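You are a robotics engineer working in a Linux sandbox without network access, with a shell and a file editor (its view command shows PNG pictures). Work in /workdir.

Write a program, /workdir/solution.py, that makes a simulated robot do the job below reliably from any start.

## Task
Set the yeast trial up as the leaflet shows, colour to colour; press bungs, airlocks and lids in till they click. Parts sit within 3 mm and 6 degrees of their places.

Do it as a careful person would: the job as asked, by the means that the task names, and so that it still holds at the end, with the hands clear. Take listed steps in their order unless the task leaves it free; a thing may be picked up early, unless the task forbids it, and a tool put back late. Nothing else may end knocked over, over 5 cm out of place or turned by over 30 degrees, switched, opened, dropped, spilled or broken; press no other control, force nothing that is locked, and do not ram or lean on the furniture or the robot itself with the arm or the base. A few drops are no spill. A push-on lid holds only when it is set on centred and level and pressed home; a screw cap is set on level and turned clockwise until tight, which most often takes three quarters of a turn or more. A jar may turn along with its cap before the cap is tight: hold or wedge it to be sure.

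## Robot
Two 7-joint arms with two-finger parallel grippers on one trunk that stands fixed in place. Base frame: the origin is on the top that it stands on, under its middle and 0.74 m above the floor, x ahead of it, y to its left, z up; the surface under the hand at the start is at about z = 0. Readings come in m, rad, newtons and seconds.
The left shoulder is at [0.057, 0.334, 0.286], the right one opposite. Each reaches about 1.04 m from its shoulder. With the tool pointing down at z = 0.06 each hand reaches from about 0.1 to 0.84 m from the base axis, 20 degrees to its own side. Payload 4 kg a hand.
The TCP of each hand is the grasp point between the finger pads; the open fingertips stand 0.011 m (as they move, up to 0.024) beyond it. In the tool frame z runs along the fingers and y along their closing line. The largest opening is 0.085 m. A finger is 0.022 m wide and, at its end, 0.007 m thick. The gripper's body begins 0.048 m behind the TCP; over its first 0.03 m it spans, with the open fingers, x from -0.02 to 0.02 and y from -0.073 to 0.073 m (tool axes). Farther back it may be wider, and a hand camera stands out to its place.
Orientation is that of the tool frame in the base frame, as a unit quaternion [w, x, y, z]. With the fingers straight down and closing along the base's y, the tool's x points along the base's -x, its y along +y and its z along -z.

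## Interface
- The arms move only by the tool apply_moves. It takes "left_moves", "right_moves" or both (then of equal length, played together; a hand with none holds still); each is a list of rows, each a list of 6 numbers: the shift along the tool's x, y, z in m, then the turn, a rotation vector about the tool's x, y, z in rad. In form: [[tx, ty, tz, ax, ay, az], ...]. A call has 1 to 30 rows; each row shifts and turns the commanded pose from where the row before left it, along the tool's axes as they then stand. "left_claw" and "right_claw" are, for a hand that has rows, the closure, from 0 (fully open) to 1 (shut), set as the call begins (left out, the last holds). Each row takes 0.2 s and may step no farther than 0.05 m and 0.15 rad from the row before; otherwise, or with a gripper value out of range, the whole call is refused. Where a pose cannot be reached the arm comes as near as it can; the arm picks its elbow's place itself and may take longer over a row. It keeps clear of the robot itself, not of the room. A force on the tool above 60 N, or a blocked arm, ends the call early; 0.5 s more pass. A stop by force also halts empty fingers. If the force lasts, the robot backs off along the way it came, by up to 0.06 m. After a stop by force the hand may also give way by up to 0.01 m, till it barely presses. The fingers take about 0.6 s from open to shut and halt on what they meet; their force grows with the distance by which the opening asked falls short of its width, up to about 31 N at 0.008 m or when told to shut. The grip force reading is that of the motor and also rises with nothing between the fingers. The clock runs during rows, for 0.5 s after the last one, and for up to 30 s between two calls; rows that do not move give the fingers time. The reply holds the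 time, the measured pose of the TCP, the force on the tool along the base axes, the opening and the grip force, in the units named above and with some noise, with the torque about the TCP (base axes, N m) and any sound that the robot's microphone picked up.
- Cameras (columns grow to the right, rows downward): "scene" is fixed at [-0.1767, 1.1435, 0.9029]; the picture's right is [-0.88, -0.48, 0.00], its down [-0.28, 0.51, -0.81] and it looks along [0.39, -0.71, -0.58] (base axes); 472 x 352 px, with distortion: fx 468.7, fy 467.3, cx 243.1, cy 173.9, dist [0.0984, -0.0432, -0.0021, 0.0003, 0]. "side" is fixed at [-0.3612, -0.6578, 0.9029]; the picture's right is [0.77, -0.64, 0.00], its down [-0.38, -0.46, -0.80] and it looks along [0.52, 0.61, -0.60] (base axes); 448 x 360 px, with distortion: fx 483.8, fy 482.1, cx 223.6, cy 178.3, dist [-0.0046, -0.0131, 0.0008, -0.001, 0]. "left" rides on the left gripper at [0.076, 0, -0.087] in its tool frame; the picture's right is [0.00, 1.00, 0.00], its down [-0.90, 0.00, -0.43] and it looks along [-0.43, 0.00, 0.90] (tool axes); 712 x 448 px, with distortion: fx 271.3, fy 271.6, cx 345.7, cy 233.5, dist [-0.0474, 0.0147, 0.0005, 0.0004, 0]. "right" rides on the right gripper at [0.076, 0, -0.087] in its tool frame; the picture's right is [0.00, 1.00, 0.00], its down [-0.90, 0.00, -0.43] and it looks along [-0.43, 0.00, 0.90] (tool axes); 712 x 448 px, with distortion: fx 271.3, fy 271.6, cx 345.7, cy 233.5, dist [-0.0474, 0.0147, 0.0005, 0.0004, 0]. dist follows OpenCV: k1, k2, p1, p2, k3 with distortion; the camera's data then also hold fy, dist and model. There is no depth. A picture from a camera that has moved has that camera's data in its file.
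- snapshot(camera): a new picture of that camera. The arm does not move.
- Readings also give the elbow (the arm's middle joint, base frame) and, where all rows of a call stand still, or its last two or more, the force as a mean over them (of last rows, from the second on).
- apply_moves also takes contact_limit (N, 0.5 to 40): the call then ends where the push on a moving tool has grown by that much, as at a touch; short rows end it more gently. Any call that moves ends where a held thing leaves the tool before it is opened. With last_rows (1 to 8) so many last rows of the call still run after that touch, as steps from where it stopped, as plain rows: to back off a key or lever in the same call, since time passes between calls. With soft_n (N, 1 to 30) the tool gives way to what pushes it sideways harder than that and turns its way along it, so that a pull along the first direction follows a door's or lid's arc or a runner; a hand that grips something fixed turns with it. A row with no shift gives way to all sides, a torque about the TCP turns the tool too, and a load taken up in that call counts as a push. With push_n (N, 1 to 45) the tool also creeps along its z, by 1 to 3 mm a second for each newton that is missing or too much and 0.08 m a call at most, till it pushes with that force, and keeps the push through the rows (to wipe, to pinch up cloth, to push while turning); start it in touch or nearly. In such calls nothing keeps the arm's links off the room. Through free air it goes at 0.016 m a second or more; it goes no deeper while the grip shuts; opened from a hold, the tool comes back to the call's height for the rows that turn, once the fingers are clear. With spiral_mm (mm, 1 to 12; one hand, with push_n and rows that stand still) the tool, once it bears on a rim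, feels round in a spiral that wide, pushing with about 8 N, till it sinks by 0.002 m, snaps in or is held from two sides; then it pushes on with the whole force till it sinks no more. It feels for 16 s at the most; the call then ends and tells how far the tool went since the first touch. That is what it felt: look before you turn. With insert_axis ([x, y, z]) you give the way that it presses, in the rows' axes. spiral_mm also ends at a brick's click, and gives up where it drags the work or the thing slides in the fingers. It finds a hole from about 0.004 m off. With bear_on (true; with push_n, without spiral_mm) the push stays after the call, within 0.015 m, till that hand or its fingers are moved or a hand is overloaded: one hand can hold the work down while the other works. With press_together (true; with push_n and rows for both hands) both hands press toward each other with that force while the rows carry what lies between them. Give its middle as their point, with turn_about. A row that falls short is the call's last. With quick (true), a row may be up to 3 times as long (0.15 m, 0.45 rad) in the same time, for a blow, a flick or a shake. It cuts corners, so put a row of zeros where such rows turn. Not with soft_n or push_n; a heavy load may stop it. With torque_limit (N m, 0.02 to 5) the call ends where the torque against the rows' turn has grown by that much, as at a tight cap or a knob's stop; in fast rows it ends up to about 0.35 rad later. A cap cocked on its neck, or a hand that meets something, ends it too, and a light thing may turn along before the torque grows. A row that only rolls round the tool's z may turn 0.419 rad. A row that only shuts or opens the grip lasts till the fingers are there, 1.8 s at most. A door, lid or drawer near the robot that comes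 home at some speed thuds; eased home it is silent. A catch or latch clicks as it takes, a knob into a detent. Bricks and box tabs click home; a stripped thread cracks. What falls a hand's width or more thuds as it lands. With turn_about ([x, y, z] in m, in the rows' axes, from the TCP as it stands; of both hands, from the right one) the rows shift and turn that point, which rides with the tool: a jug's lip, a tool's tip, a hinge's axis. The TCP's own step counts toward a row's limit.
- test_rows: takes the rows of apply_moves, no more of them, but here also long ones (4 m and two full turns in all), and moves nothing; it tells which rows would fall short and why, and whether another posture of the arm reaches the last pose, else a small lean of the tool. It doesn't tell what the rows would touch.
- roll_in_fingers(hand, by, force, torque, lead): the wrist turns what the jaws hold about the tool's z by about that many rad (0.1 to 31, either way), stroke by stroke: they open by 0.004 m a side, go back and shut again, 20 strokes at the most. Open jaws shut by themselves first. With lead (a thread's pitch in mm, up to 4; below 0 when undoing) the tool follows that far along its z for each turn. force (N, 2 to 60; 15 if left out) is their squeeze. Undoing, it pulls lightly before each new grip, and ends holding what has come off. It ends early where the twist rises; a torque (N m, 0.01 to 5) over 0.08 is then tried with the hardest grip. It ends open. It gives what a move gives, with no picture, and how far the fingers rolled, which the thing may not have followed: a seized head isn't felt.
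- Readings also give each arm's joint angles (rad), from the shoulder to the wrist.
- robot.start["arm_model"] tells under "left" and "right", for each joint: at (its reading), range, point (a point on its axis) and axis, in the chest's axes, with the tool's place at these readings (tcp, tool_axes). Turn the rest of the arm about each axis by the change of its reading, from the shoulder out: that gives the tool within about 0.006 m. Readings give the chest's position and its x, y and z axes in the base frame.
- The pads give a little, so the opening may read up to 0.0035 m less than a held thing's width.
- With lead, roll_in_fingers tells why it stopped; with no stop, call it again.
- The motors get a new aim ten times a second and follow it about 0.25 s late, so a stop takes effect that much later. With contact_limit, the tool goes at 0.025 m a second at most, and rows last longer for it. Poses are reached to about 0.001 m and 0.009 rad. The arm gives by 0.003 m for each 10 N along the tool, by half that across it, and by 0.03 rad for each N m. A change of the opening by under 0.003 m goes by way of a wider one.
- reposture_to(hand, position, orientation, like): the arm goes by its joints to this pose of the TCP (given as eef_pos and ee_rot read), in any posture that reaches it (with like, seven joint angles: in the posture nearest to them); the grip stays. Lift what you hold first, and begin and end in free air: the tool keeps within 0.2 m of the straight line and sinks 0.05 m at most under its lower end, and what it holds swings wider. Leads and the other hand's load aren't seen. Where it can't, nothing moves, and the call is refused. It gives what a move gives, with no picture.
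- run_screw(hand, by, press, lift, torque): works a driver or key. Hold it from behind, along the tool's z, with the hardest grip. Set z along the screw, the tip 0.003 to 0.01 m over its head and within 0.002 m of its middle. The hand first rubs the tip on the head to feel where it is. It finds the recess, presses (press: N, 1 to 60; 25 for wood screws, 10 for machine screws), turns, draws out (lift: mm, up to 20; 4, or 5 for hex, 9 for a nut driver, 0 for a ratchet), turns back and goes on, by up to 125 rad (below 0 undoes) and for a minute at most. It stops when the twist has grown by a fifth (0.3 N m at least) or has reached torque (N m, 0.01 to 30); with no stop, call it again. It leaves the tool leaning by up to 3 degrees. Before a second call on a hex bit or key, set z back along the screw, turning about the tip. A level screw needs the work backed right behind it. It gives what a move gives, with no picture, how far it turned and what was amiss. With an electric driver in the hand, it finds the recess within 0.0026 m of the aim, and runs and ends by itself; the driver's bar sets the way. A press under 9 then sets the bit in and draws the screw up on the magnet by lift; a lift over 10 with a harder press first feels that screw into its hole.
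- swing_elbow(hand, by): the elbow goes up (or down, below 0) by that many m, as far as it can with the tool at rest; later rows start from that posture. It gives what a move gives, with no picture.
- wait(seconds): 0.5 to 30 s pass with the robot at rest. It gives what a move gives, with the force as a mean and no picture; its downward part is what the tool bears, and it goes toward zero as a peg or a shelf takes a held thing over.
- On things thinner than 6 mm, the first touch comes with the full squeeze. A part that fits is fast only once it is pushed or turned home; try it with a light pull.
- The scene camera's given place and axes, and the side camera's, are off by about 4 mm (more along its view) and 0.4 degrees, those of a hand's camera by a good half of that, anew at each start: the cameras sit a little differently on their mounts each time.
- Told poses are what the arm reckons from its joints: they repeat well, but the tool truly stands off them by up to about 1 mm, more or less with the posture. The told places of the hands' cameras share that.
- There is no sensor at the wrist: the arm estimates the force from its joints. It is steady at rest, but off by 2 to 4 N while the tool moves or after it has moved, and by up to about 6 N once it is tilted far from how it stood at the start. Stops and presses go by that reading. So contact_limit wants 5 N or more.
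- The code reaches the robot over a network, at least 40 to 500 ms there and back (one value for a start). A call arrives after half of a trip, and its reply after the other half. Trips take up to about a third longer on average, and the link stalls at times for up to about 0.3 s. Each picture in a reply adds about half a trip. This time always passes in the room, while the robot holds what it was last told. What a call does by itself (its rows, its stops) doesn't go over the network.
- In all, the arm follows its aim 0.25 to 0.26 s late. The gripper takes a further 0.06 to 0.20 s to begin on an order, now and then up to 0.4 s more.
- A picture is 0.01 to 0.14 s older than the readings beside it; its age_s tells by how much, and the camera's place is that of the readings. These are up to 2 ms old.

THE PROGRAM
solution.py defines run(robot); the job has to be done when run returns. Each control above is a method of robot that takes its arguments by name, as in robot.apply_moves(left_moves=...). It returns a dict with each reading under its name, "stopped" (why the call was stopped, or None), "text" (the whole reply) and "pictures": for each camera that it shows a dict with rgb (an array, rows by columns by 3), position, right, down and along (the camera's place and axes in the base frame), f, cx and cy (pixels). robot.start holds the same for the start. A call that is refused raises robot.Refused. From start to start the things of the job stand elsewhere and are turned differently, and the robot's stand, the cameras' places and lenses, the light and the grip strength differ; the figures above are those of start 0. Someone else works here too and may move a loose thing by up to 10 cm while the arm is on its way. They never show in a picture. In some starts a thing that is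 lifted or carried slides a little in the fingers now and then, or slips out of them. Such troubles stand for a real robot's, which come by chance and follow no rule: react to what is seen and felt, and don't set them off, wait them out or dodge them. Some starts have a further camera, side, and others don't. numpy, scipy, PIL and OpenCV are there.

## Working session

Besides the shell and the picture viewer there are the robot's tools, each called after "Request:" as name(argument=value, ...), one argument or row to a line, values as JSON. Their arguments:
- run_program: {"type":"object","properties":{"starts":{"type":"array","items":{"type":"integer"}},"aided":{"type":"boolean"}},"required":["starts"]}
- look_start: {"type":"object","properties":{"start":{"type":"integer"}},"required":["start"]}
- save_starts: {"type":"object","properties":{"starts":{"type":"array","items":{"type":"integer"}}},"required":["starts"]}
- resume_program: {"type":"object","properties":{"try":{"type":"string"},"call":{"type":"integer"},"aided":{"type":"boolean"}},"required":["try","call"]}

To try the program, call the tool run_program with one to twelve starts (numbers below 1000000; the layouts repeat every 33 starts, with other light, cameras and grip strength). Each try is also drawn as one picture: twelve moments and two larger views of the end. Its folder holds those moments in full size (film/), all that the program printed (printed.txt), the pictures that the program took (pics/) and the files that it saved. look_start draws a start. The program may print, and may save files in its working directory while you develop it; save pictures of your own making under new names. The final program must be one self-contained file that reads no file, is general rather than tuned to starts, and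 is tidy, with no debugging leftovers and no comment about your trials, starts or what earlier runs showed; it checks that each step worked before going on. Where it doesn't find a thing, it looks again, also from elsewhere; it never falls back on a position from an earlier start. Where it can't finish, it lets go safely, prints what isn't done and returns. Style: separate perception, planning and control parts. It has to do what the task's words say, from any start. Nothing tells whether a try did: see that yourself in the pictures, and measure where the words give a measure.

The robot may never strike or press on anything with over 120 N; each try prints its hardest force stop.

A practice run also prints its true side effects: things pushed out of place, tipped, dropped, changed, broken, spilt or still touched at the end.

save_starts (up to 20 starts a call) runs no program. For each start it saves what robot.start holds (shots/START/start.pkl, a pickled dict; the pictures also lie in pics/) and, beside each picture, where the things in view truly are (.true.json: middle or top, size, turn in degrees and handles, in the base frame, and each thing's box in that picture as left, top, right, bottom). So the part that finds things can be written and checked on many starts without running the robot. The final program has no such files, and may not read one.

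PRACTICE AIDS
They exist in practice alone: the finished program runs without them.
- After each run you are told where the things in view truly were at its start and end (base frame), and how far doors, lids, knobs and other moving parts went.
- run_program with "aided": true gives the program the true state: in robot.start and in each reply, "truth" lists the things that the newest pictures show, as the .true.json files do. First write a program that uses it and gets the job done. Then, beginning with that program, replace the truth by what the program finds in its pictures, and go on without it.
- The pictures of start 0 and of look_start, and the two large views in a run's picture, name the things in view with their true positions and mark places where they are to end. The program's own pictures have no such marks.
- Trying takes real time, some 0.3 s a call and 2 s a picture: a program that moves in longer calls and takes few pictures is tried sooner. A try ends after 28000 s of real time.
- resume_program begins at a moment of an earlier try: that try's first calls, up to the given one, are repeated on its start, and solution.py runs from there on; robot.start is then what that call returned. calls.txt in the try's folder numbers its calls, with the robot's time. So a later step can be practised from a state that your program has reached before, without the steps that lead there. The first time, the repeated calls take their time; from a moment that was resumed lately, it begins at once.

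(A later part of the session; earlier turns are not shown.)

```bash
cd /workdir; sed -n 1,330p src/c2_planner.py
```

```text
@dataclass
class Holds:
    """The ways to grip one kind of part, as poses of the tool in the part's frame."""
    poses: np.ndarray
    widths: np.ndarray
    costs: np.ndarray          # for carrying the part at all
    fitting_costs: np.ndarray  # on top of that, for fitting it into its place
    shut: np.ndarray           # spheres of the fingers as they hold it
    open: np.ndarray           # and as they just clear it


# For each kind: heights of the pads' lowest corner on the part; and, for fitting it, the tool's best
# tilt from the part's axis with its leeway.  At a positive tilt the camera is on the side of the foot.
GRIP_HEIGHTS = {"bottle": (0.116, 0.050), "bung": (0.019, 0.011, 0.004), "airlock": (0.047, 0.060, 0.034, -0.009),
                "bell": (0.025, 0.016, 0.009), "lid": (0.0025, -0.004)}
FITTING_TILTS = {"bottle": (0, 60), "bung": (0, 20), "airlock": (45, 60), "bell": (0, 15), "lid": (0, 20)}
# For pressing a fitted part again: how high the pads' front corners are on it, and how far past its axis.
PINCHES = {"bung": (0.0275, 0.003), "airlock": (0.055, 0.01), "lid": (0.012, 0.01)}
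PAD_WIDTH, PAD_LENGTH = 0.022, 0.037
FINGER_SLACK = 0.0045


def side_grips(kind):
    """Poses of the fingertips on the sides of a part, each with the tool's tilt and a cost."""
    tilts = [sign * tilt for tilt in (15, 30, 45, 60, 75, 90, 110, 130) for sign in (1, -1)]
    for degrees, low, beside in itertools.product([0] + tilts, GRIP_HEIGHTS[kind], (0, 0.002, 0.004, 0.007)):
        tilt = np.radians(abs(degrees))
        x, z = np.array([np.cos(tilt), 0, -np.sin(tilt)]), np.array([-np.sin(tilt), 0, -np.cos(tilt)])
        corner = (beside + np.interp(abs(degrees), (0, 45, 90, 130), (0.011, 0, -0.009, -0.015))) * X + low * Z
        tips = frame(corner - PAD_WIDTH / 2 * x, z, x if degrees >= 0 else -x)
        cost = 40 * beside + 0.002 * abs(degrees) + 0.1 * (degrees < 0)
        yield tips, degrees, cost
        if not SHAPES[kind].long and abs(degrees) in (0, 30, 45, 60):    # it may stand on its head
            yield flipped(kind, np.eye(4)) @ tips, (180 - abs(degrees)) * (-1 if degrees >= 0 else 1), cost + 0.3


@functools.cache
def holds_for(kind):
    shape, rows = SHAPES[kind], []
    along = np.arange(0.0005, shape.length, 0.001)
    for tips, degrees, cost in side_grips(kind):
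        x, _, z = transform(invert(tips), along[:, None] * Z).T
        touched = (np.abs(x) < PAD_WIDTH / 2) & (np.abs(z + PAD_LENGTH / 2) < PAD_LENGTH / 2)
        if touched.sum() < 7:
            continue
        radii = np.interp(along[touched], shape.heights[1:-1], shape.radii[1:-1])
        bite = -z[touched][radii > radii.max() - 0.0004].min()    # how far the tips pass its thickest part
        if bite < 0.0035:
            continue
        cost += 0.15 * max(0, 10 - touched.sum()) + 300 * max(0, 0.007 - bite)
        best, leeway = FITTING_TILTS[kind]
        fitting = ((abs(degrees) - best) / leeway) ** 2 + 0.5 * (degrees < 0)
        if kind == "airlock" and degrees < 30:
            fitting += 3    # its stem would be out of the camera's sight
        rows.append((tips, 2 * radii.max(), cost, fitting))
    if not shape.long:    # end to end, which serves to get it out of a corner
        rows += [(frame(shape.length / 2 * Z - (shape.radius - 0.004) * X, -X, x), shape.length, 2.0, np.inf)
                 for x in (Y, -Y)]
    holds = []
    for tips, width, *costs in rows:
        pose = backed(tips, fingertip_reach(width))
        opened = finger_spheres(width + 2 * FINGER_SLACK)
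        gaps = [clearance(transform(pose, spheres[:, :3]), spheres[:, 3], shape.solids(np.eye(4)))
                for spheres in (HAND_SPHERES, opened)]
        if gaps[0] > 0.006 and gaps[1] > 0:
            holds.append((pose, width, *costs, finger_spheres(width), opened))
    return Holds(*(np.array(column) for column in zip(*holds)))


@dataclass
class Transfer:
    """One carry: the tool poses at which a hand takes a part and lets go of it."""
    hand: str
    take: np.ndarray
    leave: np.ndarray
    held: np.ndarray    # the part's pose on the tool
    width: float        # between the pads as they hold it
    span: float         # and as they first meet it
    cost: float
    final: bool
    rest: np.ndarray    # the pose in which the part ends

    @property
    def goal(self):
        return self.leave @ self.held


class Planner:
    """Finds grips, viewpoints and ways for the arms that keep clear of everything known."""

    HOVER, LIFT = 0.09, 0.008
    WAY_OUT = (0, 0.012, 0.024, 0.036, 0.05, 0.07)
    SPINS = spins(24)

    def __init__(self, arms, scene):
        self.arms, self.scene = arms, scene
        self.random = np.random.default_rng(0)

    # ---- clearance

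    def surroundings(self, hand, but=(), other_joints=None):
        """Solids around a hand; the other arm counts as parked unless its joints are given."""
        other = other_hand(hand)
        if other_joints is None:
            other_joints = self.parking(other)[1]
        return (self.scene.solids(but) + CAMERA_POST + [self.arms[other].column()]
                + self.arms[other].solids(other_joints))

    def arm_gap(self, hand, q, solids):
        arm = self.arms[hand]
        return clearance(arm.link_centres(arm.forward(q)[1]), arm.LINK_RADIUS, solids)

    def hand_gap(self, hand, poses, spheres, solids, enough=0.03):
        return clearance(transform(poses, spheres[..., :3]), spheres[..., 3],
                         solids + [self.arms[hand].column()], enough)

    def gap(self, hand, q, spheres, solids):
        """Clearance of the whole arm with the spheres that ride on its tool."""
        poses = self.arms[hand].forward(q)[0]
        return np.minimum(self.hand_gap(hand, poses, spheres, solids), self.arm_gap(hand, q, solids))

    # ---- ways

    @functools.cache
    def parking(self, hand):
        side = np.sign(self.arms[hand].foot[1])
        pose = frame(self.arms[hand].foot + [0.15, side * 0.26, 0.38], -Z, X + 1.7 * side * Y)
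        return pose, self.arms[hand].posture(pose[None])[0][0]

    def joint_line(self, hand, start, end, step):
        """Postures from start to end, so close that the tool moves by a step or a row's turn."""
        poses = self.arms[hand].forward(np.linspace(start, end, 25))[0]
        distance, angle = separation(poses[:-1], poses[1:])
        return np.linspace(start, end, 2 + int(24 * max(distance.max() / step, angle.max() / (3.3 * step))))

    def route(self, hand, start, goal, spheres, solids):
        """A clear chain of (pose, posture) from the joints at the start to the goal pose, or None."""
        arm = self.arms[hand]
        here = arm.forward(start)[0][0]
        stops = [goal]
        for pose in (here, goal):
            upright = frame(pose[:3, 3], -Z, pose[:3, 0] - pose[:3, 2] * pose[2, 0])
            inward = arm.foot + 0.3 * unit((pose[:3, 3] - arm.foot) * [1, 1, 0])
            stops += [shifted(pose, rise * Z) for rise in (0.05, 0.11, 0.19)]
            stops += [backed(pose, 0.06), shifted(pose, [-0.1, 0, 0]), shifted(pose, [-0.1, 0, 0.12]),
                      shifted(upright, max(0.05, 0.38 - pose[2, 3]) * Z)]
            stops += [frame(inward + height * Z, -Z, upright[:3, 0]) for height in (0.29, 0.4)]
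        for _ in range(3):
            chain = self._shortest_chain(hand, start, np.array(stops), spheres, solids)
            if chain:
                return chain
            picks = np.array(stops)[self.random.integers(len(stops), size=25)]
            stops += list(shifted(picks, self.random.normal([-0.02, 0, 0.02], 0.07, (len(picks), 3))))
        return None

    def _shortest_chain(self, hand, start, stops, spheres, solids):
        """The shortest way to the first of the stops, by any of the others."""
        arm, wanted = self.arms[hand], 0.02
        postures, reached = arm.posture(stops)
        if not reached[0]:
            return None
        stops = np.concatenate([arm.forward(start)[0], stops[reached]])
        postures = np.vstack([start, postures[reached]])
        gaps = self.gap(hand, postures, spheres, solids)
        margins = np.minimum(wanted, gaps - 0.003)
        usable = {k for k in range(1, len(stops)) if k == 1 or gaps[k] > min(wanted, gaps[:2].min())}
        distances = separation(stops[:, None], stops)[0]
        lengths = 0.05 + np.maximum(distances, 0.15 * np.abs(postures[:, None] - postures).max(axis=-1))

        def clear(a, b):
            """Near an end that is close to something, the way may be as close as that end."""
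            path = self.joint_line(hand, postures[a], postures[b], 0.015)
            gain = 0.004 * np.arange(len(path))
            needed = np.minimum(margins[a] + gain, margins[b] + gain[::-1])
            needed = np.minimum(needed, np.clip(margins[[a, b]].min() + 0.008, 0.012, wanted))
            return np.all(self.gap(hand, path, spheres, solids) >= needed)
        queue, done = [(0.0, 0.0, [0])], set()
        while queue:
            _, length, chain = heapq.heappop(queue)
            last = chain[-1]
            if last in done or (last and not clear(*chain[-2:])):
                continue
            if last == 1:
                return [(stops[k], postures[k]) for k in chain[1:]]
            done.add(last)
            for k in usable - done:
                total = length + lengths[last, k]
                heapq.heappush(queue, (total + (k != 1) * lengths[k, 1], total, chain + [k]))
        return None

    def viewpoint(self, hand, start, eyes, target, spheres, solids):
        """Of the tool poses that look at the target from one of the eyes, a near and clear one
        that has the picture's long side along the table."""
        eyes = np.atleast_2d(eyes)
        cameras = (frame(eyes, target - eyes)[:, None] @ spins(12)).reshape(-1, 4, 4)
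        poses = turned(cameras, -0.18 * cameras[:, :3, 0], cameras[:, :3, 3]) @ invert(CAMERA_MOUNT)
        postures, reached = self.arms[hand].posture(poses)
        costs = (0.3 * np.abs(postures - start).max(axis=1) + poses[:, 2, 2] - 3 * np.abs(poses[:, 1, 1])
                 + 0.5 * np.repeat(np.arange(len(eyes)), 12) / len(eyes))
        reached &= (self.gap(hand, postures, spheres, solids) > 0.025) & (self.arms[hand].room(postures) > 0.15)
        return poses[reached][costs[reached].argmin()] if reached.any() else None

    def step_aside(self, hand, tool, spheres, solids):
        """A clear pose nearby from which the camera looks past the held part at what is under it."""
        camera = (tool @ CAMERA_MOUNT)[:3, 3] - tool[:3, 3]
        for share in (1, 0.6):
            pose = shifted(tool, share * (-0.05 * unit(camera * [1, 1, 0]) + 0.015 * Z))
            postures, reached = self.arms[hand].posture(line(tool, pose, 0.02))
            if reached.all() and self.arms[hand].room(postures).min() > 0.1 and self.gap(hand, postures, spheres, solids).min() > 0.012:
                return pose
        return None

    # ---- grips

    def access(self, hand, part, pose, wanted=True, final=False, but=(), span=None):
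        """For each hold, the cost and the tool pose of its best use on the part at this pose:
        to come up to it with open fingers and carry it off, or the other way round.  With a
        span, the fingers open that wide and turn the part into this pose as they shut."""
        holds, arm = holds_for(part.kind), self.arms[hand]
        opened = holds.open
        if span:
            opened = np.broadcast_to(finger_spheres(span + 2 * FINGER_SLACK), opened.shape)
            wanted = (holds.widths > 1.9 * part.shape.radius) & np.isfinite(holds.fitting_costs)
        stack = self.scene.stack(pose[:3, 3]) if final else []
        ground, board, *others = self.surroundings(hand, (part, *but, *stack))
        bearing = [ground, board] + [solid for below in stack for solid in below.solids()]
        solids = bearing + others
        pose = frame(pose[:3, 3], pose[:3, 2], Z + 0.01 * X)
        index = np.flatnonzero(np.broadcast_to(wanted, holds.costs.shape))
        tools = ((pose @ self.SPINS) @ holds.poses[index, None]).reshape(-1, 4, 4)
        index = np.repeat(index, len(self.SPINS))
        low_wrist = 1 - ramp(backed(tools, 0.2)[:, 2, 3], 0.08, 0.14)
        costs = 1.5 * np.abs(tools[:, 2, 1]) + 0.5 * (1 + tools[:, 2, 2]) ** 2 + 5 * low_wrist

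        def require(margins, comfort=1e-9):
            nonlocal index, tools, costs
            keep = margins > 0
            costs = costs + 1.5 * (1 - ramp(margins, 0, comfort)) ** 2
            index, tools, costs = index[keep], tools[keep], costs[keep]

        def margin(poses, fingers):
            return np.minimum(self.hand_gap(hand, poses, fingers[index], others, 0.012) - 0.002,
                              0.5 * (self.hand_gap(hand, poses, HAND_SPHERES, solids) - 0.005)).min(axis=0)

        require(0.55 - np.maximum(tools[:, 2, 2], np.abs(tools[:, 2, 1])))
        require(self.hand_gap(hand, tools, holds.shut[index], bearing, 0.003) - 0.0012)
        if span:
            require(self.hand_gap(hand, tools, opened[index], part.solids(), 0.003) - 0.002)
        require(margin(tools[None], opened))
        require(margin(np.stack([backed(tools, back) for back in (*self.WAY_OUT, self.HOVER)]), opened), 0.009)
        way_out = margin(np.stack([shifted(tools, rise * Z) for rise in self.WAY_OUT[1:]]), holds.shut)
        if not final:
            slanting = np.stack([backed(shifted(tools, self.LIFT * Z), back) for back in self.WAY_OUT])
            carried = self.hand_gap(hand, slanting @ invert(tools), part.shape.spheres(pose), others, 0.012).min(axis=0)
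            way_out = np.maximum(way_out, np.minimum(margin(slanting, holds.shut), carried - 0.002))
        require(way_out, 0.004)
        for back, rise in ((0, 0), (self.HOVER, 0), (0, 0.06)):
            if len(index):
                postures, reached = arm.posture(shifted(backed(tools, back), rise * Z))
                margins = np.minimum(10 * (self.arm_gap(hand, postures, solids) - 0.008), arm.room(postures) - 0.12)
                costs = costs + 0.01 * np.square(postures[:, 6])
                require(np.where(reached, margins, -1), 0.15)
        best_costs, best_tools = np.full(len(holds.costs), np.inf), np.zeros((len(holds.costs), 4, 4))
        order = np.argsort(-costs)
        best_costs[index[order]], best_tools[index[order]] = costs[order], tools[order]
        return best_costs, best_tools

    def takes(self, part, pose, but=(), span=None):
        """For each hand, what it costs to take the part with each hold, and the tool poses."""
        holds = holds_for(part.kind)
        options = {}
        for hand in HANDS:
            costs, tools = self.access(hand, part, pose, but=but, span=span)
            if part.kind == "bottle":    # it would swing in a grip far to the side of its middle
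                lever = norm((tools[:, :3, 3] - transform(pose, 0.055 * Z[None]))[:, :2])
                costs = np.where(lever > 0.035, np.inf, costs)
            options[hand] = costs + holds.costs, tools
        return options

    def carry(self, part, takes, goal, final):
        """The cheapest way to bring the part to the goal in one grip, or None."""
        holds, best = holds_for(part.kind), None
        for hand, (costs, tools) in takes.items():
            if np.isfinite(costs).any():
                leave_costs, leaves = self.access(hand, part, goal, np.isfinite(costs), final)
                total = costs + leave_costs + (holds.fitting_costs if final else 0)
                k = total.argmin()
                if np.isfinite(total[k]) and (best is None or total[k] < best.cost):
                    best = Transfer(hand, tools[k], leaves[k], invert(holds.poses[k]),
                                    holds.widths[k], holds.widths[k], total[k], final, goal)
        return best

    def free_spots(self, part):
        """Points on the board with room around them, the best first."""
        bench = self.scene.bench
        low, high = np.array(bench.BOARD)
        points = transform(bench.pose, grid(low + 0.04, high - 0.035, 0.015).reshape(-1, 3))
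        fixed = [*bench.furniture, *CAMERA_POST, *(arm.column() for arm in self.arms.values())]
        loose = [solid for other in self.scene.parts if other is not part for solid in other.solids()]
        room = np.minimum(clearance((points + 0.03 * Z)[:, None], 0, loose, 0.075),
                          clearance((points + 0.03 * Z)[:, None], 0, fixed, 0.11) - 0.035)
        scores = room - 0.08 * norm(points - bench.pose[:3, 3] + 0.12 * X)
        scores[room < part.shape.radius + 0.02] = -np.inf
        spots = []
        while np.isfinite(scores.max()) and len(spots) < 4:
            spots.append(points[scores.argmax()])
            scores[norm(points - spots[-1]) < 0.11] = -np.inf
        return spots

    def room_for(self, part, pose):
        """The gap between the part at this pose and all else but what it rests on."""
        spheres = part.shape.spheres(pose)
        return clearance(spheres[:, :3], spheres[:, 3], self.scene.solids((part,))[2:])

    def ways_to_rest(self, kind, spot):
        """Groups of poses in which a part can be let go on a spot, the safest first.  Each comes
        with the pose in which the part then ends, and with a cost for the risk."""
        yaws = np.array([-0.5, 0.5, 1, 0]) * np.pi
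        upright = resting_poses(kind, self.scene.bench, spot[None])[0]
        lying = resting_poses(kind, self.scene.bench, np.tile(spot, (len(yaws), 1)), yaws)
        if kind == "airlock":
            return [[(pose, pose, 0) for pose in lying]]
        groups = [[(upright, upright, 0)]]
        if kind == "lid":    # set on its rim at a slant, it falls flat
            groups.append([(turned(upright, tilt * np.cross(Z, way), upright[:3, 3] + SHAPES[kind].radius * way),
                            upright, tilt) for tilt in (0.45, 0.9) for way in heading(yaws)])
        groups.append([(pose, pose, 8 if kind == "lid" else 2) for pose in lying])
        if kind != "bottle":
            groups.append([(flipped(kind, upright), flipped(kind, upright), 8)])
        return groups
```

```bash
cd /workdir; sed -n 330,470p src/c2_planner.py; cat src/d_control.py
```

```text
        return groups

    def put_down(self, part, takes, onward=lambda pose: 0, good_enough=3):
        """The best way to set the part down in the open, or None; onward(pose) is the cost
        of what then remains to be done with it."""
        best, least = None, np.inf
        for group in zip(*(self.ways_to_rest(part.kind, spot) for spot in self.free_spots(part))):
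            for goal, rest, risk in itertools.chain(*group):
                transfer = self.room_for(part, goal) > 0.012 and self.carry(part, takes, goal, False)
                if transfer and transfer.cost + risk < least:
                    transfer = replace(transfer, cost=transfer.cost + risk + onward(rest), rest=rest)
                    if transfer.cost < least:
                        best, least = transfer, transfer.cost
                    if least < good_enough:
                        return best
            if least < good_enough + 2:
                break
        return best

    def unload(self, hand, part, held, width):
        """A way to set down the part in the hand, by the known hold that is most like its own."""
        holds, own = holds_for(part.kind), invert(held)
        unlike = (norm(holds.poses[:, 2, :3] - own[2, :3]) + 30 * np.abs(holds.poses[:, 2, 3] - own[2, 3]))
        costs = np.where(unlike <= np.sort(unlike)[3], unlike, np.inf)
        return self.put_down(part, {hand: (costs, holds.poses)})

    def into_the_open(self, part):
        """A way to bring the part to a free spot, or None.  Where the fingers can't take a lying
        part squarely, they take it askew and turn it as they shut."""
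        transfer = self.put_down(part, self.takes(part, part.pose))
        if transfer or not part.lies:
            return transfer
        low, high, radius = max(part.shape.blocks, key=lambda block: block[2])
        pivot = part.pose[:3, 3] + (low + high) / 2 * part.axis
        for skew in np.radians([20, -20, 32, -32, 44, -44]):
            poses = [backed(turned(part.pose, skew * Z, pivot), by) for by in (0, 0.003, -0.003, 0.006, -0.006)]
            pose = next((pose for pose in poses if self.room_for(part, pose) > 0), None)
            span = (2 * radius + PAD_WIDTH * abs(np.sin(skew))) / np.cos(skew) + 0.004
            if span + 2 * FINGER_SLACK < FULL_OPENING and pose is not None:
                transfer = self.put_down(part, self.takes(part, pose, span=span))
                if transfer:
                    return replace(transfer, span=span)
        return None

    def next_transfer(self, part, seat):
        """The next carry toward the part's seat: straight there, or to a better place first."""
        takes = self.takes(part, part.pose)
        direct = self.carry(part, takes, seat, True)
        unavoidable = min(costs.min() for costs, _ in takes.values())
        if not np.isfinite(unavoidable):
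            return self.into_the_open(part)
        if direct and part.leans and not part.shape.long:    # it can't be measured well enough so
            direct.cost += 5
        if direct and direct.cost < unavoidable + 2.5:
            return direct

        def onward(pose):
            """A short part is best stood upright before it is fitted."""
            final = part.shape.long or pose[2, 2] > 0.9
            goal = seat if final else resting_poses(part.kind, self.scene.bench, pose[None, :3, 3])[0]
            transfer = self.carry(part, self.takes(part, pose), goal, final)
            return (1.5 if final else 3) + transfer.cost if transfer else 20.0
        staged = self.put_down(part, takes, onward, unavoidable + 3)
        return staged if staged and (direct is None or staged.cost < direct.cost) else direct

    def pinch(self, part):
        """A hand, a tool pose and an opening by which the pads' corners take a fitted part
        from the side, between its carrier and what it carries."""
        height, beyond = PINCHES[part.kind]
        hold = frame(np.zeros(3), -X - Z, X - Z)
        corner = height * Z - beyond * X
        hold = backed(shifted(hold, corner + PAD_WIDTH / 2 * hold[:3, 0]), fingertip_reach(2 * part.shape.radius))
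        tools = (frame(part.pose[:3, 3]) @ self.SPINS @ (hold @ spins(2))[:, None]).reshape(-1, 4, 4)
        opening, best, most = 2 * part.shape.radius + 0.022, (None, None), 0.01
        spheres = np.vstack([HAND_SPHERES, finger_spheres(opening)])
        for hand, arm in self.arms.items():
            solids, margins = self.surroundings(hand, self.scene.stack(part.middle)), []
            for back in (0, self.HOVER):
                postures, reached = arm.posture(backed(tools, back))
                margins += [reached * self.gap(hand, postures, spheres, solids), 0.05 * arm.room(postures)]
            margins = np.min(margins, axis=0)
            if margins.max() > most:
                best, most = (hand, tools[margins.argmax()]), margins.max()
        return *best, opening

    def take_cost(self, part, pose, but=()):
        return min(costs.min() for costs, _ in self.takes(part, pose, but).values())

    def gets_shut_in(self, part):
        """Whether the part is better taken now than at its turn, when the stacks stand."""
        scene = self.scene
        if part.kind == "bottle" or scene.bench.holder.distance(part.middle) > 0.09:
            return False
        earlier = [other for other in scene.parts if STEPS.index(other.kind) <= STEPS.index(part.kind)]
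        scene.ghosts = scene.finished_stacks()
        later = self.take_cost(part, part.pose, earlier)
        scene.ghosts = []
        return later > 1.5 and self.take_cost(part, part.pose, earlier) <= later - 0.7

    def blocker(self, part):
        """The loose neighbour that keeps the fingers from this part, or None."""
        gaps = {other: norm(other.middle - part.middle) for other in self.scene.loose() if other is not part}
        neighbours = sorted((other for other in gaps if gaps[other] < 0.16), key=gaps.get)
        for count, other in enumerate(neighbours, 1):
            if np.isfinite(self.take_cost(part, part.pose, neighbours[:count])):
                return other
        return next((other for other in neighbours if gaps[other] < 0.09), None)

    def finger_gap(self, hand, tool, width, stack):
        """How far the shut fingers keep from the parts of a stack."""
        return self.hand_gap(hand, tool, finger_spheres(width), [solid for part in stack for solid in part.solids()])

    def widest_opening(self, hand, part, tool, width, stack=()):
        """How far the fingers may open around the part at this tool pose and on the way to it."""
        solids = self.surroundings(hand, (part, *stack))[2:]
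        floor = self.scene.solids()[:2]
        way = np.array([backed(tool, back) for back in (*self.WAY_OUT, self.HOVER)])
        for slack in (0.012, 0.009, 0.0065):
            fingers = finger_spheres(min(FULL_OPENING, width + 2 * slack))
            if self.hand_gap(hand, way, fingers, solids).min() > 0.006 and self.hand_gap(hand, tool, fingers, floor) > 0.002:
                return min(FULL_OPENING, width + 2 * slack)
        return width + 2 * FINGER_SLACK

    def way_out(self, hand, part, pose, tool, width):
        """The tool poses by which a part at this pose is lifted clear: straight up if there is room."""
        solids = self.surroundings(hand, (part,))[2:]
        spheres = np.vstack([HAND_SPHERES, finger_spheres(width), part.shape.spheres(invert(tool) @ pose)])
        lifted = shifted(tool, self.LIFT * Z)
        ways = [np.array([lifted, *(shifted(tool, rise * Z) for rise in self.WAY_OUT[2:])]),
                np.array([backed(lifted, back) for back in self.WAY_OUT])]
        return max(ways, key=lambda way: self.hand_gap(hand, way[1:], spheres, solids, 0.008).min())


# =============================================================================
# Control
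# =============================================================================


class Setback(Exception):
    """A step did not go as planned; the caller looks again and tries anew."""

    def __init__(self, reason, lost=()):
        super().__init__(reason)
        self.lost = lost    # the parts that are not where they were thought to be


class Body:
    """The robot's controls in terms of poses in the base frame."""

    MAX_ROWS = 30

    def __init__(self, robot):
        self.robot = robot
        self.readings = robot.start
        self.aim = {hand: self.pose(hand) for hand in HANDS}
        self.sounds = []

    def pose(self, hand):
        w, *vector = self.readings[hand + "_ee_rot"]
        pose = frame(self.readings[hand + "_eef_pos"])
        pose[:3, :3] = rotation_matrix(2 * np.arctan2(norm(vector), w) * unit(vector))
        return pose

    def joints(self, hand):
        return np.array(self.readings[hand + "_joint angles"])

    def opening(self, hand):
        return self.readings[hand + "_gripper_width"]

    def squeeze(self, hand):
        return self.readings[hand + "_gripper_force"]

    def lag(self, hand):
        """How far the hand is held up over where it was sent; the arm acts as a spring."""
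        return self.pose(hand)[2, 3] - self.aim[hand][2, 3]

    def heard(self, sound):
        return self.sounds.count(sound)

    def picture(self, hand):
        return self.robot.snapshot(camera=hand)["pictures"][hand]

    def _take(self, reply):
        self.readings = reply
        for text in reply["text"].splitlines():
            if text.startswith("heard:"):
                self.sounds += [word.strip() for word in text[len("heard:"):].split(",")]

    def track(self, hand, poses, opening=None, touch=None):
        """Run through the poses, one row each.  Tells whether the last one was reached."""
        options = {}
        if opening is not None:
            options[hand + "_claw"] = float(np.clip(1 - opening / FULL_OPENING, 0, 1))
        if touch is not None:
            options["contact_limit"] = touch
        poses = np.concatenate([line(a, b, 0.048, 0.146) for a, b in zip([self.aim[hand], *poses], poses)])
        for first in range(0, len(poses), self.MAX_ROWS):
            part = np.array([self.aim[hand], *poses[first:first + self.MAX_ROWS]])
            steps = invert(part[:-1]) @ part[1:]
            rows = np.hstack([steps[:, :3, 3], rotation_vector(steps[:, :3, :3])])
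            self._take(self.robot.apply_moves(**{hand + "_moves": rows.tolist()}, **options))
            distance, angle = separation(self.pose(hand), part[-1])
            if self.readings["stopped"] or distance > 0.012 or angle > 0.06:
                self.aim[hand] = self.pose(hand)
                return False
            self.aim[hand] = part[-1]
        return True

    def move(self, hand, goal, step=0.04, opening=None, touch=None):
        return self.track(hand, line(self.aim[hand], goal, step), opening, touch)

    def shift(self, hand, by, step=0.04, touch=None):
        return self.move(hand, shifted(self.aim[hand], by), step, touch=touch)

    def correct(self, hand, goal, step=0.02, touch=None):
        """Move by what separates the measured pose from the goal, which cancels sag."""
        return self.move(hand, goal @ invert(self.pose(hand)) @ self.aim[hand], step, touch=touch)

    def relax(self, hand):
        if self.lag(hand) > 0.0025:
            self.shift(hand, self.lag(hand) * Z)

    def grip(self, hand, opening):
        self.track(hand, [self.aim[hand]], opening)
        return self.opening(hand)

    def reposture(self, hand, pose, q):
        turn = cv2.Rodrigues(pose[:3, :3])[0].ravel()
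        quaternion = np.append(np.cos(norm(turn) / 2), np.sin(norm(turn) / 2) * unit(turn))
        self._take(self.robot.reposture_to(hand=hand, position=pose[:3, 3].tolist(),
                                           orientation=quaternion.tolist(), like=q.tolist()))
        arrived = not self.readings["stopped"] and separation(self.pose(hand), pose)[0] < 0.01
        self.aim[hand] = pose if arrived else self.pose(hand)
        return arrived


class Mover:
    """Takes the hands from place to place, one at a time, around everything known."""

    def __init__(self, body, planner):
        self.body, self.planner = body, planner
        self.loads = {}    # hand: the part that it holds, and that part's pose on the tool
        self.parked = set()

    def spheres(self, hand, opening=None):
        """What rides on the tool, with the fingers as they are and as they are about to be."""
        spheres = [HAND_SPHERES, finger_spheres(self.body.opening(hand))]
        if opening is not None:
            spheres.append(finger_spheres(opening))
        if hand in self.loads:
            part, pose = self.loads[hand]
            spheres.append(part.shape.spheres(pose))
        return np.vstack(spheres)

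    def surroundings(self, hand, but=()):
        held = [part for part, _ in self.loads.values()]
        return self.planner.surroundings(hand, (*held, *but), self.body.joints(other_hand(hand)))

    def engage(self, hand):
        """Get the other arm out of this one's way."""
        if other_hand(hand) not in self.parked:
            self.park(other_hand(hand))
        self.parked.discard(hand)

    def park(self, hand):
        self.travel(hand, self.planner.parking(hand)[0])
        self.parked.add(hand)

    def travel(self, hand, goal, opening=None):
        """Go to the goal by rows where the arm then keeps a good posture, else by its joints."""
        body, planner, arm = self.body, self.planner, self.planner.arms[hand]
        solids, spheres, q = self.surroundings(hand), self.spheres(hand, opening), body.joints(hand)
        chain = planner.route(hand, q, goal, spheres, solids)
        if chain is None:
            raise Setback("found no clear way")

        def require(arrived):
            if not arrived:
                raise Setback("the arm was stopped on its way")
        rows = []
        for (here, posture), (pose, next_posture) in itertools.pairwise([(body.aim[hand], q), *chain]):
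            line_up = planner.joint_line(hand, posture, next_posture, 0.04)
            poses = [*arm.forward(line_up)[0][1:-1], pose]
            passed = arm.follow(q, poses)
            least = min(0.015, planner.gap(hand, line_up, spheres, solids).min() - 0.004)
            if (passed is not None and arm.alike(passed[-1], next_posture)
                    and planner.arm_gap(hand, passed, solids).min() > least):
                rows, q = rows + poses, passed[-1]
                continue
            require(not rows or body.track(hand, rows))
            swing = planner.joint_line(hand, body.joints(hand), next_posture, 0.015)
            if rows and planner.gap(hand, swing, spheres, solids).min() < least:
                require(self.swing(hand, here, posture))
            require(self.swing(hand, pose, next_posture))
            rows, q = [], body.joints(hand)
        if rows or opening is not None:
            require(body.track(hand, rows or [goal], opening))

    def swing(self, hand, pose, posture, halvings=2):
        """Go by the joints; in halves, if the whole way is refused.  Tells whether it arrived."""
        try:
            return self.body.reposture(hand, pose, posture)
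        except self.body.robot.Refused:
            half = (self.body.joints(hand) + posture) / 2
            ends = (self.planner.arms[hand].forward(half)[0][0], half), (pose, posture)
            return halvings > 0 and all(self.swing(hand, *end, halvings - 1) for end in ends)

    def steady(self, hand, goal):
        """Work the measured pose onto the goal, against friction in the joints."""
        for _ in range(4):
            distance, angle = separation(self.body.pose(hand), goal)
            if distance < 0.0004 and angle < 0.012:
                break
            self.body.correct(hand, goal)

    def withdraw(self, hand):
        """If the hand is close to something, draw it back or up, whichever leads into the open."""
        pose, spheres, solids = self.body.aim[hand], self.spheres(hand), self.surroundings(hand)
        if self.planner.hand_gap(hand, pose, spheres, solids) < 0.015:
            distances = (0.01, 0.025, 0.045, 0.07)
            ways = [np.array([shifted(pose, distance * way) for distance in distances]) for way in (Z, -pose[:3, 2])]
            self.body.track(hand, max(ways[::1 if hand in self.loads else -1],
                                      key=lambda way: self.planner.hand_gap(hand, way, spheres, solids, 0.005).sum()))

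    def aim_camera(self, hand, eyes, target):
        """Bring the hand's camera to one of the eyes, facing the target.  Tells whether it could."""
        self.engage(hand)
        pose = self.planner.viewpoint(hand, self.body.joints(hand), eyes, target,
                                      self.spheres(hand, FULL_OPENING), self.surroundings(hand))
        if pose is not None:
            self.travel(hand, pose, FULL_OPENING)
        return pose is not None
```

```bash
cd /workdir; cat src/d2_hands.py src/e_job.py
```

```text
class Hands:
    """The skills: taking a part, fitting it and setting it down, each under the hand's camera."""

    # For each kind that clicks: how far the arm may give way under the press, and its steps.
    PRESSES = {"bung": (0.008, 0.002), "airlock": (0.005, 0.0008), "lid": (0.013, 0.0015)}
    # Aims to try, along the fingers and across them, when a part comes down on the rim.
    OFFSETS = np.array([(0, 0), (0, 0), (1.3, 0), (-1.3, 0), (0, 1.2), (0, -1.2)]) / 1000
    EMPTY = 0.0035    # the fingers shut farther than this on nothing only

    def __init__(self, mover, eyes):
        self.mover, self.eyes = mover, eyes
        self.body, self.planner, self.scene = mover.body, mover.planner, eyes.scene

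    def _go(self, hand, goal, step=0.03, touch=None):
        if not self.body.move(hand, goal, step, touch=touch):
            self._check_grip(hand)
            raise Setback("the hand was stopped")

    def _check_grip(self, hand, doubt=False):
        """Make sure that the part is still held; if the grip has gone slack, shut it anew."""
        if hand in self.mover.loads:
            if doubt or self.body.squeeze(hand) < 3:
                self.body.grip(hand, 0)
            if self.body.opening(hand) < self.EMPTY:
                raise Setback("the part has slipped out")

    # ---- taking

    def take(self, part, transfer):
        hand, body, middle = transfer.hand, self.body, part.shape.length / 2 * Z
        opening = self.planner.widest_opening(hand, part, transfer.take, transfer.span)
        planned, tool = part.pose, transfer.take
        self.mover.engage(hand)
        self.mover.travel(hand, backed(tool, Planner.HOVER), opening)
        for back in (0.035, 0.012):
            view = self.eyes.view(hand)
            gone = self.eyes.vanished(view, [part]) + ([] if self.eyes.refit(part, view) else [part])
            if gone:
                raise Setback("a part has been moved", gone)
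            tool = motion(planned, part.pose, middle) @ transfer.take
            if separation(tool, transfer.take)[0] > 0.008 or angle_between(planned[:3, 2], part.axis) > 0.2:
                raise Setback("the part lies otherwise than was planned for")
            self._go(hand, backed(tool, back), 0.02 if back > 0.02 else 0.008, None if back > 0.02 else 10)
        if not body.correct(hand, tool, 0.004, touch=10):
            raise Setback("the fingers met something", [part])
        width = body.grip(hand, 0)
        if not transfer.width - 0.006 < width < transfer.span + 0.004:
            body.grip(hand, opening)
            raise Setback("the fingers missed the part", [part])
        held = invert(body.pose(hand)) @ tool @ transfer.held
        held[1] = transfer.held[1]    # the pads centre the part
        held = frame(held[:3, 3], held[:3, 2])
        self.mover.loads[hand] = part, held
        if not body.track(hand, self.planner.way_out(hand, part, body.pose(hand) @ held, body.aim[hand], width)):
            self._check_grip(hand)
            raise Setback("the part won't lift")
        self._look_in_hand(hand)

    def _look_in_hand(self, hand):
        """Check that the part is still held and measure how.  Gives the view."""
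        self._check_grip(hand)
        part, held = self.mover.loads[hand]
        view = self.eyes.view(hand)
        held, rating = self.eyes.in_hand(part, view, held)
        self._check_grip(hand, doubt=rating < 0.3)
        self.mover.loads[hand] = part, held
        part.pose = view.tool @ held
        view.occluders += part.solids()
        return view

    def _tool_for(self, hand, goal, planned):
        """The tool pose near the planned one that brings the held part to the goal."""
        return motion(planned @ self.mover.loads[hand][1], goal, np.zeros(3)) @ planned

    def _let_go(self, hand, stack=()):
        """Open the fingers and draw them off the part."""
        body = self.body
        part, held = self.mover.loads.pop(hand)
        part.pose, part.views = body.pose(hand) @ held, []
        opening = self.planner.widest_opening(hand, part, body.pose(hand), body.opening(hand) + 0.001, stack)
        body.grip(hand, opening)
        if not body.track(hand, [backed(body.aim[hand], back) for back in (0.01, 0.025, 0.05, 0.075)]):
            raise Setback("the hand was stopped as it drew back")

    # ---- setting down

    def set_down(self, part, transfer):
        hand, body = transfer.hand, self.body
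        tool = self._tool_for(hand, transfer.goal, transfer.leave)
        self.mover.travel(hand, self.planner.way_out(hand, part, transfer.goal, tool, transfer.width)[-1])
        gone = self.eyes.vanished(self._look_in_hand(hand), [part])
        if gone:
            raise Setback("a part has been moved", gone)
        tool = self._tool_for(hand, transfer.goal, transfer.leave)
        way = self.planner.way_out(hand, part, transfer.goal, tool, transfer.width)
        if not body.track(hand, way[::-1]):
            raise Setback("the hand was stopped")
        body.correct(hand, shifted(tool, -0.0005 * Z), 0.0015, touch=6)
        self._check_grip(hand)
        self._let_go(hand)
        part.pose = transfer.rest
        if not self.eyes.refit(part, self.eyes.view(hand)):
            raise Setback("the part didn't stay where it was put", [part])

    # ---- fitting

    def fit(self, part, transfer, colour):
        hand, body, scene = transfer.hand, self.body, self.scene
        shape = part.shape
        above = shifted(self._tool_for(hand, scene.seat(part.kind, colour), transfer.leave), (shape.depth + 0.035) * Z)
        self.mover.travel(hand, above)
        views = [self._look_in_hand(hand)]
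        aside = self.planner.step_aside(hand, above, self.mover.spheres(hand), self.mover.surroundings(hand))
        if aside is not None:
            self._go(hand, aside)
            views.append(self._look_in_hand(hand))
        for miss in self.OFFSETS:
            mouth = self._find_mouth(part, colour, views)
            seat = frame(mouth - shape.depth * Z)
            self._go(hand, shifted(self._tool_for(hand, seat, transfer.leave), (shape.depth + 0.018) * Z))
            views = views[:2] + [self._look_in_hand(hand)]
            mouth = self._find_mouth(part, colour, views)
            across = unit(transfer.leave[:3, 1] * [1, 1, 0])
            seat = frame(mouth - shape.depth * Z + miss[0] * np.cross(across, Z) + miss[1] * across)
            home = self._tool_for(hand, seat, transfer.leave)
            if self.planner.finger_gap(hand, home, transfer.width, scene.stack(mouth)) < 0.0003:
                raise Setback(f"the {part.kind} has slid too far into the fingers")
            if self._insert(hand, part, home):
                break
            self._go(hand, shifted(self._tool_for(hand, seat, transfer.leave), (shape.depth + 0.035) * Z), 0.01)
            views = [self._look_in_hand(hand)]
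        else:
            if part.kind == "lid":    # then it is most likely upside down
                self.mover.loads[hand] = part, flipped(part.kind, self.mover.loads[hand][1])
            raise Setback(f"the {part.kind} won't go in")
        self._let_go(hand, scene.stack(mouth))
        part.pose, part.placed = frame(mouth * [1, 1, 0] + (Bench.HOLE_FLOOR + shape.seat) * Z), colour

    def _find_mouth(self, part, colour, views):
        scene = self.scene
        if part.kind == "bottle":
            holder = self.eyes.refit_holder(views)
            return transform(holder @ invert(scene.bench.pose), scene.mouth(part.kind, colour)[None])[0]
        carrier = scene.carrier(part.kind, colour)
        self.eyes.refit_stack(carrier, views)
        return carrier.top

    def _insert(self, hand, part, home):
        """Lower the held part till the tool is at home, and press.  Tells whether it went in."""
        body, depth = self.body, part.shape.depth

        def height():
            self._check_grip(hand)
            return body.pose(hand)[2, 3] - home[2, 3]

        def lower(to, step, touch=None):
            body.shift(hand, (to - height()) * Z, step, touch)
            return height() < to + 0.0025
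        self._go(hand, shifted(home, (depth + 0.004) * Z), 0.006)
        self._check_grip(hand)
        self.mover.steady(hand, shifted(home, (depth + 0.004) * Z))
        clicks = body.heard("snap")
        went_in = lower(depth - 0.0045, 0.002) and lower(0.003 * (part.kind != "bell"), 0.003, 9)
        if went_in and part.kind == "bottle":
            body.shift(hand, -0.006 * Z, 0.001, touch=6)
        if went_in and part.kind == "bell":    # it drops the rest of the way, and stays where it lands
            self.mover.steady(hand, home)
        if part.kind in self.PRESSES and height() < 0.007:
            if part.kind == "airlock":    # a hard grip would lever the bung out of the bottle
                body.grip(hand, body.opening(hand) - 0.0032)
            went_in = self._press(hand, part.kind, clicks)
        body.relax(hand)
        return went_in

    def _press(self, hand, kind, clicks):
        """Push down, step by step, till one more click is heard.  Tells whether it was."""
        body, (limit, step) = self.body, self.PRESSES[kind]
        for _ in range(int((limit + 0.007) / step)):
            if body.heard("snap") > clicks or body.lag(hand) > limit:
                break
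            body.shift(hand, -step * Z)
        return body.heard("snap") > clicks

    def press_again(self, part):
        """Pinch a fitted part and press it.  Tells whether it clicked."""
        body, clicks = self.body, self.body.heard("snap")
        hand, tool, opening = self.planner.pinch(part)
        if hand is None:
            raise Setback(f"found no way to get at the {part.kind}")
        self.mover.engage(hand)
        self.mover.travel(hand, backed(tool, Planner.HOVER), opening)
        planned = part.pose
        self.eyes.refit_stack(part, [self.eyes.view(hand)])
        tool = shifted(tool, (part.pose - planned)[:3, 3] * [1, 1, 0])
        self._go(hand, tool, 0.015)
        body.grip(hand, 2 * part.shape.radius - 0.004)
        clicked = self._press(hand, part.kind, clicks)
        body.relax(hand)
        body.grip(hand, opening)
        self._go(hand, backed(body.aim[hand], 0.075), 0.02)
        return clicked

    # ---- after a setback

    def recover(self, hand):
        """Free the hand and draw it back.  Gives the parts whose place is no longer known."""
        body = self.body
        if hand not in self.mover.loads:
            self.mover.withdraw(hand)
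            return []
        part = self.mover.loads[hand][0]
        if body.opening(hand) > self.EMPTY:
            for _ in range(2):
                try:
                    self.mover.withdraw(hand)
                    transfer = self.planner.unload(hand, *self.mover.loads[hand], body.opening(hand))
                    if transfer:
                        self.set_down(part, transfer)
                        return []
                except Setback:
                    if hand not in self.mover.loads or body.opening(hand) < self.EMPTY:
                        break
        if hand in self.mover.loads:
            part.pose = body.pose(hand) @ self.mover.loads.pop(hand)[1]
            body.grip(hand, 0.05)
        return [part]


# =============================================================================
# The job
# =============================================================================


class Stuck(Exception):
    """A step can't be done."""


class Lookout:
    """Takes the hand cameras around to find things and to check on them."""

    # For the first look over the table: x and y of each eye, and the x that it looks at.
    SURVEY = {"right": [(0.28, -0.55, 0.24), (0.44, -0.46, 0.50), (0.26, -0.28, 0.2), (0.42, -0.2, 0.44),
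                        (0.24, -0.05, 0.2), (0.40, 0.04, 0.40)],
              "left": [(0.28, 0.62, 0.26), (0.46, 0.56, 0.53), (0.28, 0.38, 0.22), (0.44, 0.30, 0.48),
                       (0.24, 0.15, 0.2)]}
    SURVEY_HEIGHT = 0.41
    # Where an eye may be instead, if the hand can't get there.
    DETOURS = np.array([(0, 0, 0), (0, 0, 0.05), (0.05, 0, 0.03), (-0.05, 0, 0.03), (-0.1, 0, 0.08)])

    def __init__(self, mover, eyes):
        self.mover, self.eyes, self.scene = mover, eyes, eyes.scene

    def shots_from(self, hand, sights, detours=DETOURS):
        """Take a picture for each (eye, target) that the hand can get to."""
        shots = []
        for eye, target in sights:
            try:
                if self.mover.aim_camera(hand, eye + detours, np.array(target)):
                    shots.append(self.eyes.shot(hand))
            except Setback:
                continue
        return shots

    def views_of(self, target, offsets, hand=None, detours=DETOURS):
        """Views of a point from the eyes that are this far off it."""
        hand = hand or ("left" if target[1] > 0 else "right")
        shots = self.shots_from(hand, [(target + offset, target) for offset in offsets], detours)
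        return [self.eyes.view(hand, shot) for shot in shots]

    def views_around(self, point, height=0.36, turn=0.0):
        """Views of the table around a point, from three sides."""
        return self.views_of(point * [1, 1, 0], 0.11 * heading(np.array([1.2, np.pi, -1.2]) + turn) + height * Z)

    def survey(self):
        """Find the holder, the order of its labels, and all the parts."""
        scene, views = self.scene, []
        for hand, stations in self.SURVEY.items():
            shots = self.shots_from(hand, [((x, y, self.SURVEY_HEIGHT), (aim, y, 0)) for x, y, aim in stations])
            if not shots:
                raise Stuck(f"the {hand} hand can't get a view of the table")
            self.eyes.calibrate(hand, shots)
            views += [self.eyes.view(hand, shot) for shot in shots]
        scene.bench = find_bench(views)
        for y in (0.0, 0.25, -0.25):
            if scene.bench is None:
                views += self.views_around(np.array([0.38, y, 0]), 0.4)
                scene.bench = find_bench(views)
        if scene.bench is None:
            raise Stuck("the bottle holder isn't to be seen")
        eye, front = transform(scene.bench.pose, np.array([[-0.2, 0.06, 0.33], [-0.07, 0, 0]]))
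        scene.ghosts = [Solid.box(scene.bench.pose, (-0.3, -0.6, 0), (0.3, 0.6, 0.16))]
        views += self.views_of(front, [eye - front], "left")
        scene.ghosts = []
        self.eyes.discover(views)
        scene.order = read_holder(views, scene.bench, [solid for part in scene.parts for solid in part.solids()])
        if self.lacking():
            self.search_table(views)

    def lacking(self):
        return any(self.scene.missing(kind) for kind in STEPS)

    def search_near(self, point):
        """Look for the missing parts around a point, and then all over the table."""
        views = self.views_around(point)
        self.eyes.discover(views, point, 0.25)
        if self.lacking():
            self.search_table(views)

    def finds_elsewhere(self, part):
        """Whether a part is to be found away from its known place.  If not, that place stands."""
        scene = self.scene
        scene.parts.remove(part)
        scene.doubted = [part]
        self.search_near(part.middle)
        scene.doubted = []
        found = part.colour not in scene.missing(part.kind)
        if not found:
            scene.parts.append(part)
        return found

    def search_table(self, views):
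        spots = np.array([(x, y, 0) for y in (0.45, 0.15, -0.15, -0.45) for x in (0.07, -0.17)])
        for k, spot in enumerate(transform(self.scene.bench.pose, spots)):
            nearest = sorted(views, key=lambda view: norm(view.eye - spot))[:3]
            self.eyes.discover(self.views_around(spot, 0.38, 0.5 * k) + nearest, spot, 0.45)
            if not self.lacking():
                break

    def look_at_ends(self, part):
        """See which way round a lying part is."""
        self.eyes.orient(part, self.views_of(part.middle, [sign * 0.15 * part.axis + 0.17 * Z for sign in (1, -1)]))

    def sees_fitted(self, hand, part):
        """Whether a part shows at its seat, from where the hand is or else from elsewhere."""
        if part.kind != "bell" and self.eyes.refit_stack(part, [self.eyes.view(hand)]) > 0.3:
            return True
        offsets = np.array([(-0.02, 0, 0.17), (-0.04, 0, 0.14), (-0.1, 0.06, 0.15), (-0.1, -0.06, 0.15)])
        return any(self.eyes.refit_stack(part, self.views_of(part.top, [offset], side, self.DETOURS[:1])) > 0.27
                   for side in (hand, other_hand(hand)) for offset in offsets)


class Job:
    """The leaflet's steps in their order, each tried anew after a setback."""

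    TRIES = 9

    def __init__(self, robot):
        self.body, self.scene = Body(robot), Scene()
        arms = {hand: Arm(robot.start, hand) for hand in HANDS}
        self.eyes = Eyes(self.body, arms, self.scene)
        self.planner = Planner(arms, self.scene)
        self.mover = Mover(self.body, self.planner)
        self.hands = Hands(self.mover, self.eyes)
        self.lookout = Lookout(self.mover, self.eyes)

    def work(self):
        self.lookout.survey()
        self.clear_the_way()
        for kind in STEPS:
            for colour in self.order_for(kind):
                self.fit(kind, colour)

    def order_for(self, kind):
        """The middle stack first, while there is most room; so, too, a bottle that lies."""
        lying = [part.colour for part in self.scene.loose(kind) if kind == "bottle" and part.lies]
        return sorted((self.scene.order[index] for index in (1, 0, 2)), key=lambda colour: colour not in lying)

    def clear_the_way(self):
        """Move into the open those parts that would be hard to get at once the bottles stand."""
        tried = []
        for _ in range(self.TRIES):
            parts = [part for part in self.scene.loose() if tried.count((part.kind, part.colour)) < 3]
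            part = next(filter(self.planner.gets_shut_in, sorted(parts, key=lambda part: part.shape.long)), None)
            if part is None:
                break
            tried.append((part.kind, part.colour))
            self.move_aside(part)

    def move_aside(self, part, depth=2):
        """Bring a part into the open, or else what blocks it.  Tells whether a way was found."""
        transfer = self.planner.into_the_open(part)
        if transfer:
            self.attempt(part, transfer)
            return True
        blocker = self.planner.blocker(part)
        return bool(depth and blocker) and self.move_aside(blocker, depth - 1)

    def loose_part(self, kind, colour):
        """The part for this stack; of the bells, the nearest."""
        for searched in (False, True):
            parts = [part for part in self.scene.loose(kind) if part.colour in (colour, None)]
            if parts:
                return min(parts, key=lambda part: norm(part.middle - self.scene.mouth(kind, colour)))
            if not searched:
                self.lookout.search_table([])
        raise Stuck(f"the {kind} for the {colour} bottle isn't to be found")

    def fit(self, kind, colour):
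        for tried in range(self.TRIES):
            if self.scene.fitted(kind, colour):
                break
            if tried == self.TRIES // 2:    # what was taken for the part may be something else
                self.lookout.finds_elsewhere(self.loose_part(kind, colour))
            part = self.loose_part(kind, colour)
            if kind in ("bell", "lid") and part.lies:
                self.lookout.look_at_ends(part)
            transfer = self.planner.next_transfer(part, self.scene.seat(kind, colour))
            if transfer:
                self.attempt(part, transfer, colour)
                self.mend(colour)
            elif not self.move_aside(part):
                self.scene.parts.remove(part)
                self.lookout.search_near(part.middle)
        if not self.scene.fitted(kind, colour):
            raise Stuck(f"the {kind} for the {colour} bottle won't go in")

    def attempt(self, part, transfer, colour=None):
        """Carry out a transfer.  After a setback, free the hand and look again."""
        try:
            self.hands.take(part, transfer)
            if not transfer.final:
                return self.hands.set_down(part, transfer)
            self.hands.fit(part, transfer, colour)
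            if not self.lookout.sees_fitted(transfer.hand, part) and self.lookout.finds_elsewhere(part):
                raise Setback(f"the {part.kind} hasn't stayed at its seat")
        except Setback as setback:
            self.note(setback)
            lost = self.hands.recover(transfer.hand) + list(setback.lost)
            self.scene.parts = [other for other in self.scene.parts if other not in lost]
            if lost:
                self.lookout.search_near(lost[0].middle)

    def open_joints(self):
        """How many of the fitted parts have popped loose and not clicked in again."""
        clicked = sum(bool(part.placed) and part.kind in Hands.PRESSES for part in self.scene.parts)
        return clicked + self.body.heard("pop") - self.body.heard("snap")

    def mend(self, colour):
        """Press home what has popped loose, from the bottom up; first in the stack last worked on."""
        for stack, kind in itertools.product((colour, colour, *COLOURS), Hands.PRESSES):
            part = self.scene.fitted(kind, stack)
            if part and self.open_joints() > 0:
                try:
                    self.hands.press_again(part)
                except Setback as setback:
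                    self.note(setback)
                    for hand in set(HANDS) - self.mover.parked:
                        self.hands.recover(hand)
        if self.open_joints() > 0:
            raise Stuck("a joint has come loose and won't click in again")

    def note(self, setback):
        print(f"Trying again: {setback}.")

    def finish(self):
        """Let go of what is held, get the hands clear, and tell what is left undone."""
        for hand in sorted(HANDS, key=lambda hand: hand in self.mover.parked):
            try:
                self.hands.recover(hand)
                if hand not in self.mover.parked:
                    self.mover.park(hand)
            except (Setback, self.body.robot.Refused) as reason:
                print(f"The {hand} hand stays where it is: {reason}.")
        undone = [f"{colour} {kind}" for kind in STEPS for colour in COLOURS if not self.scene.fitted(kind, colour)]
        if self.open_joints() > 0:
            undone.append("pressing home a joint that has popped loose")
        print("Not done: " + ", ".join(undone) if undone else "The trial is set up.")


def run(robot):
    job = Job(robot)
    try:
        job.work()
    except (Stuck, Setback, robot.Refused, ArithmeticError, LookupError, ValueError, cv2.error) as reason:
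        print(f"Giving up: {reason}.")
    job.finish()
```

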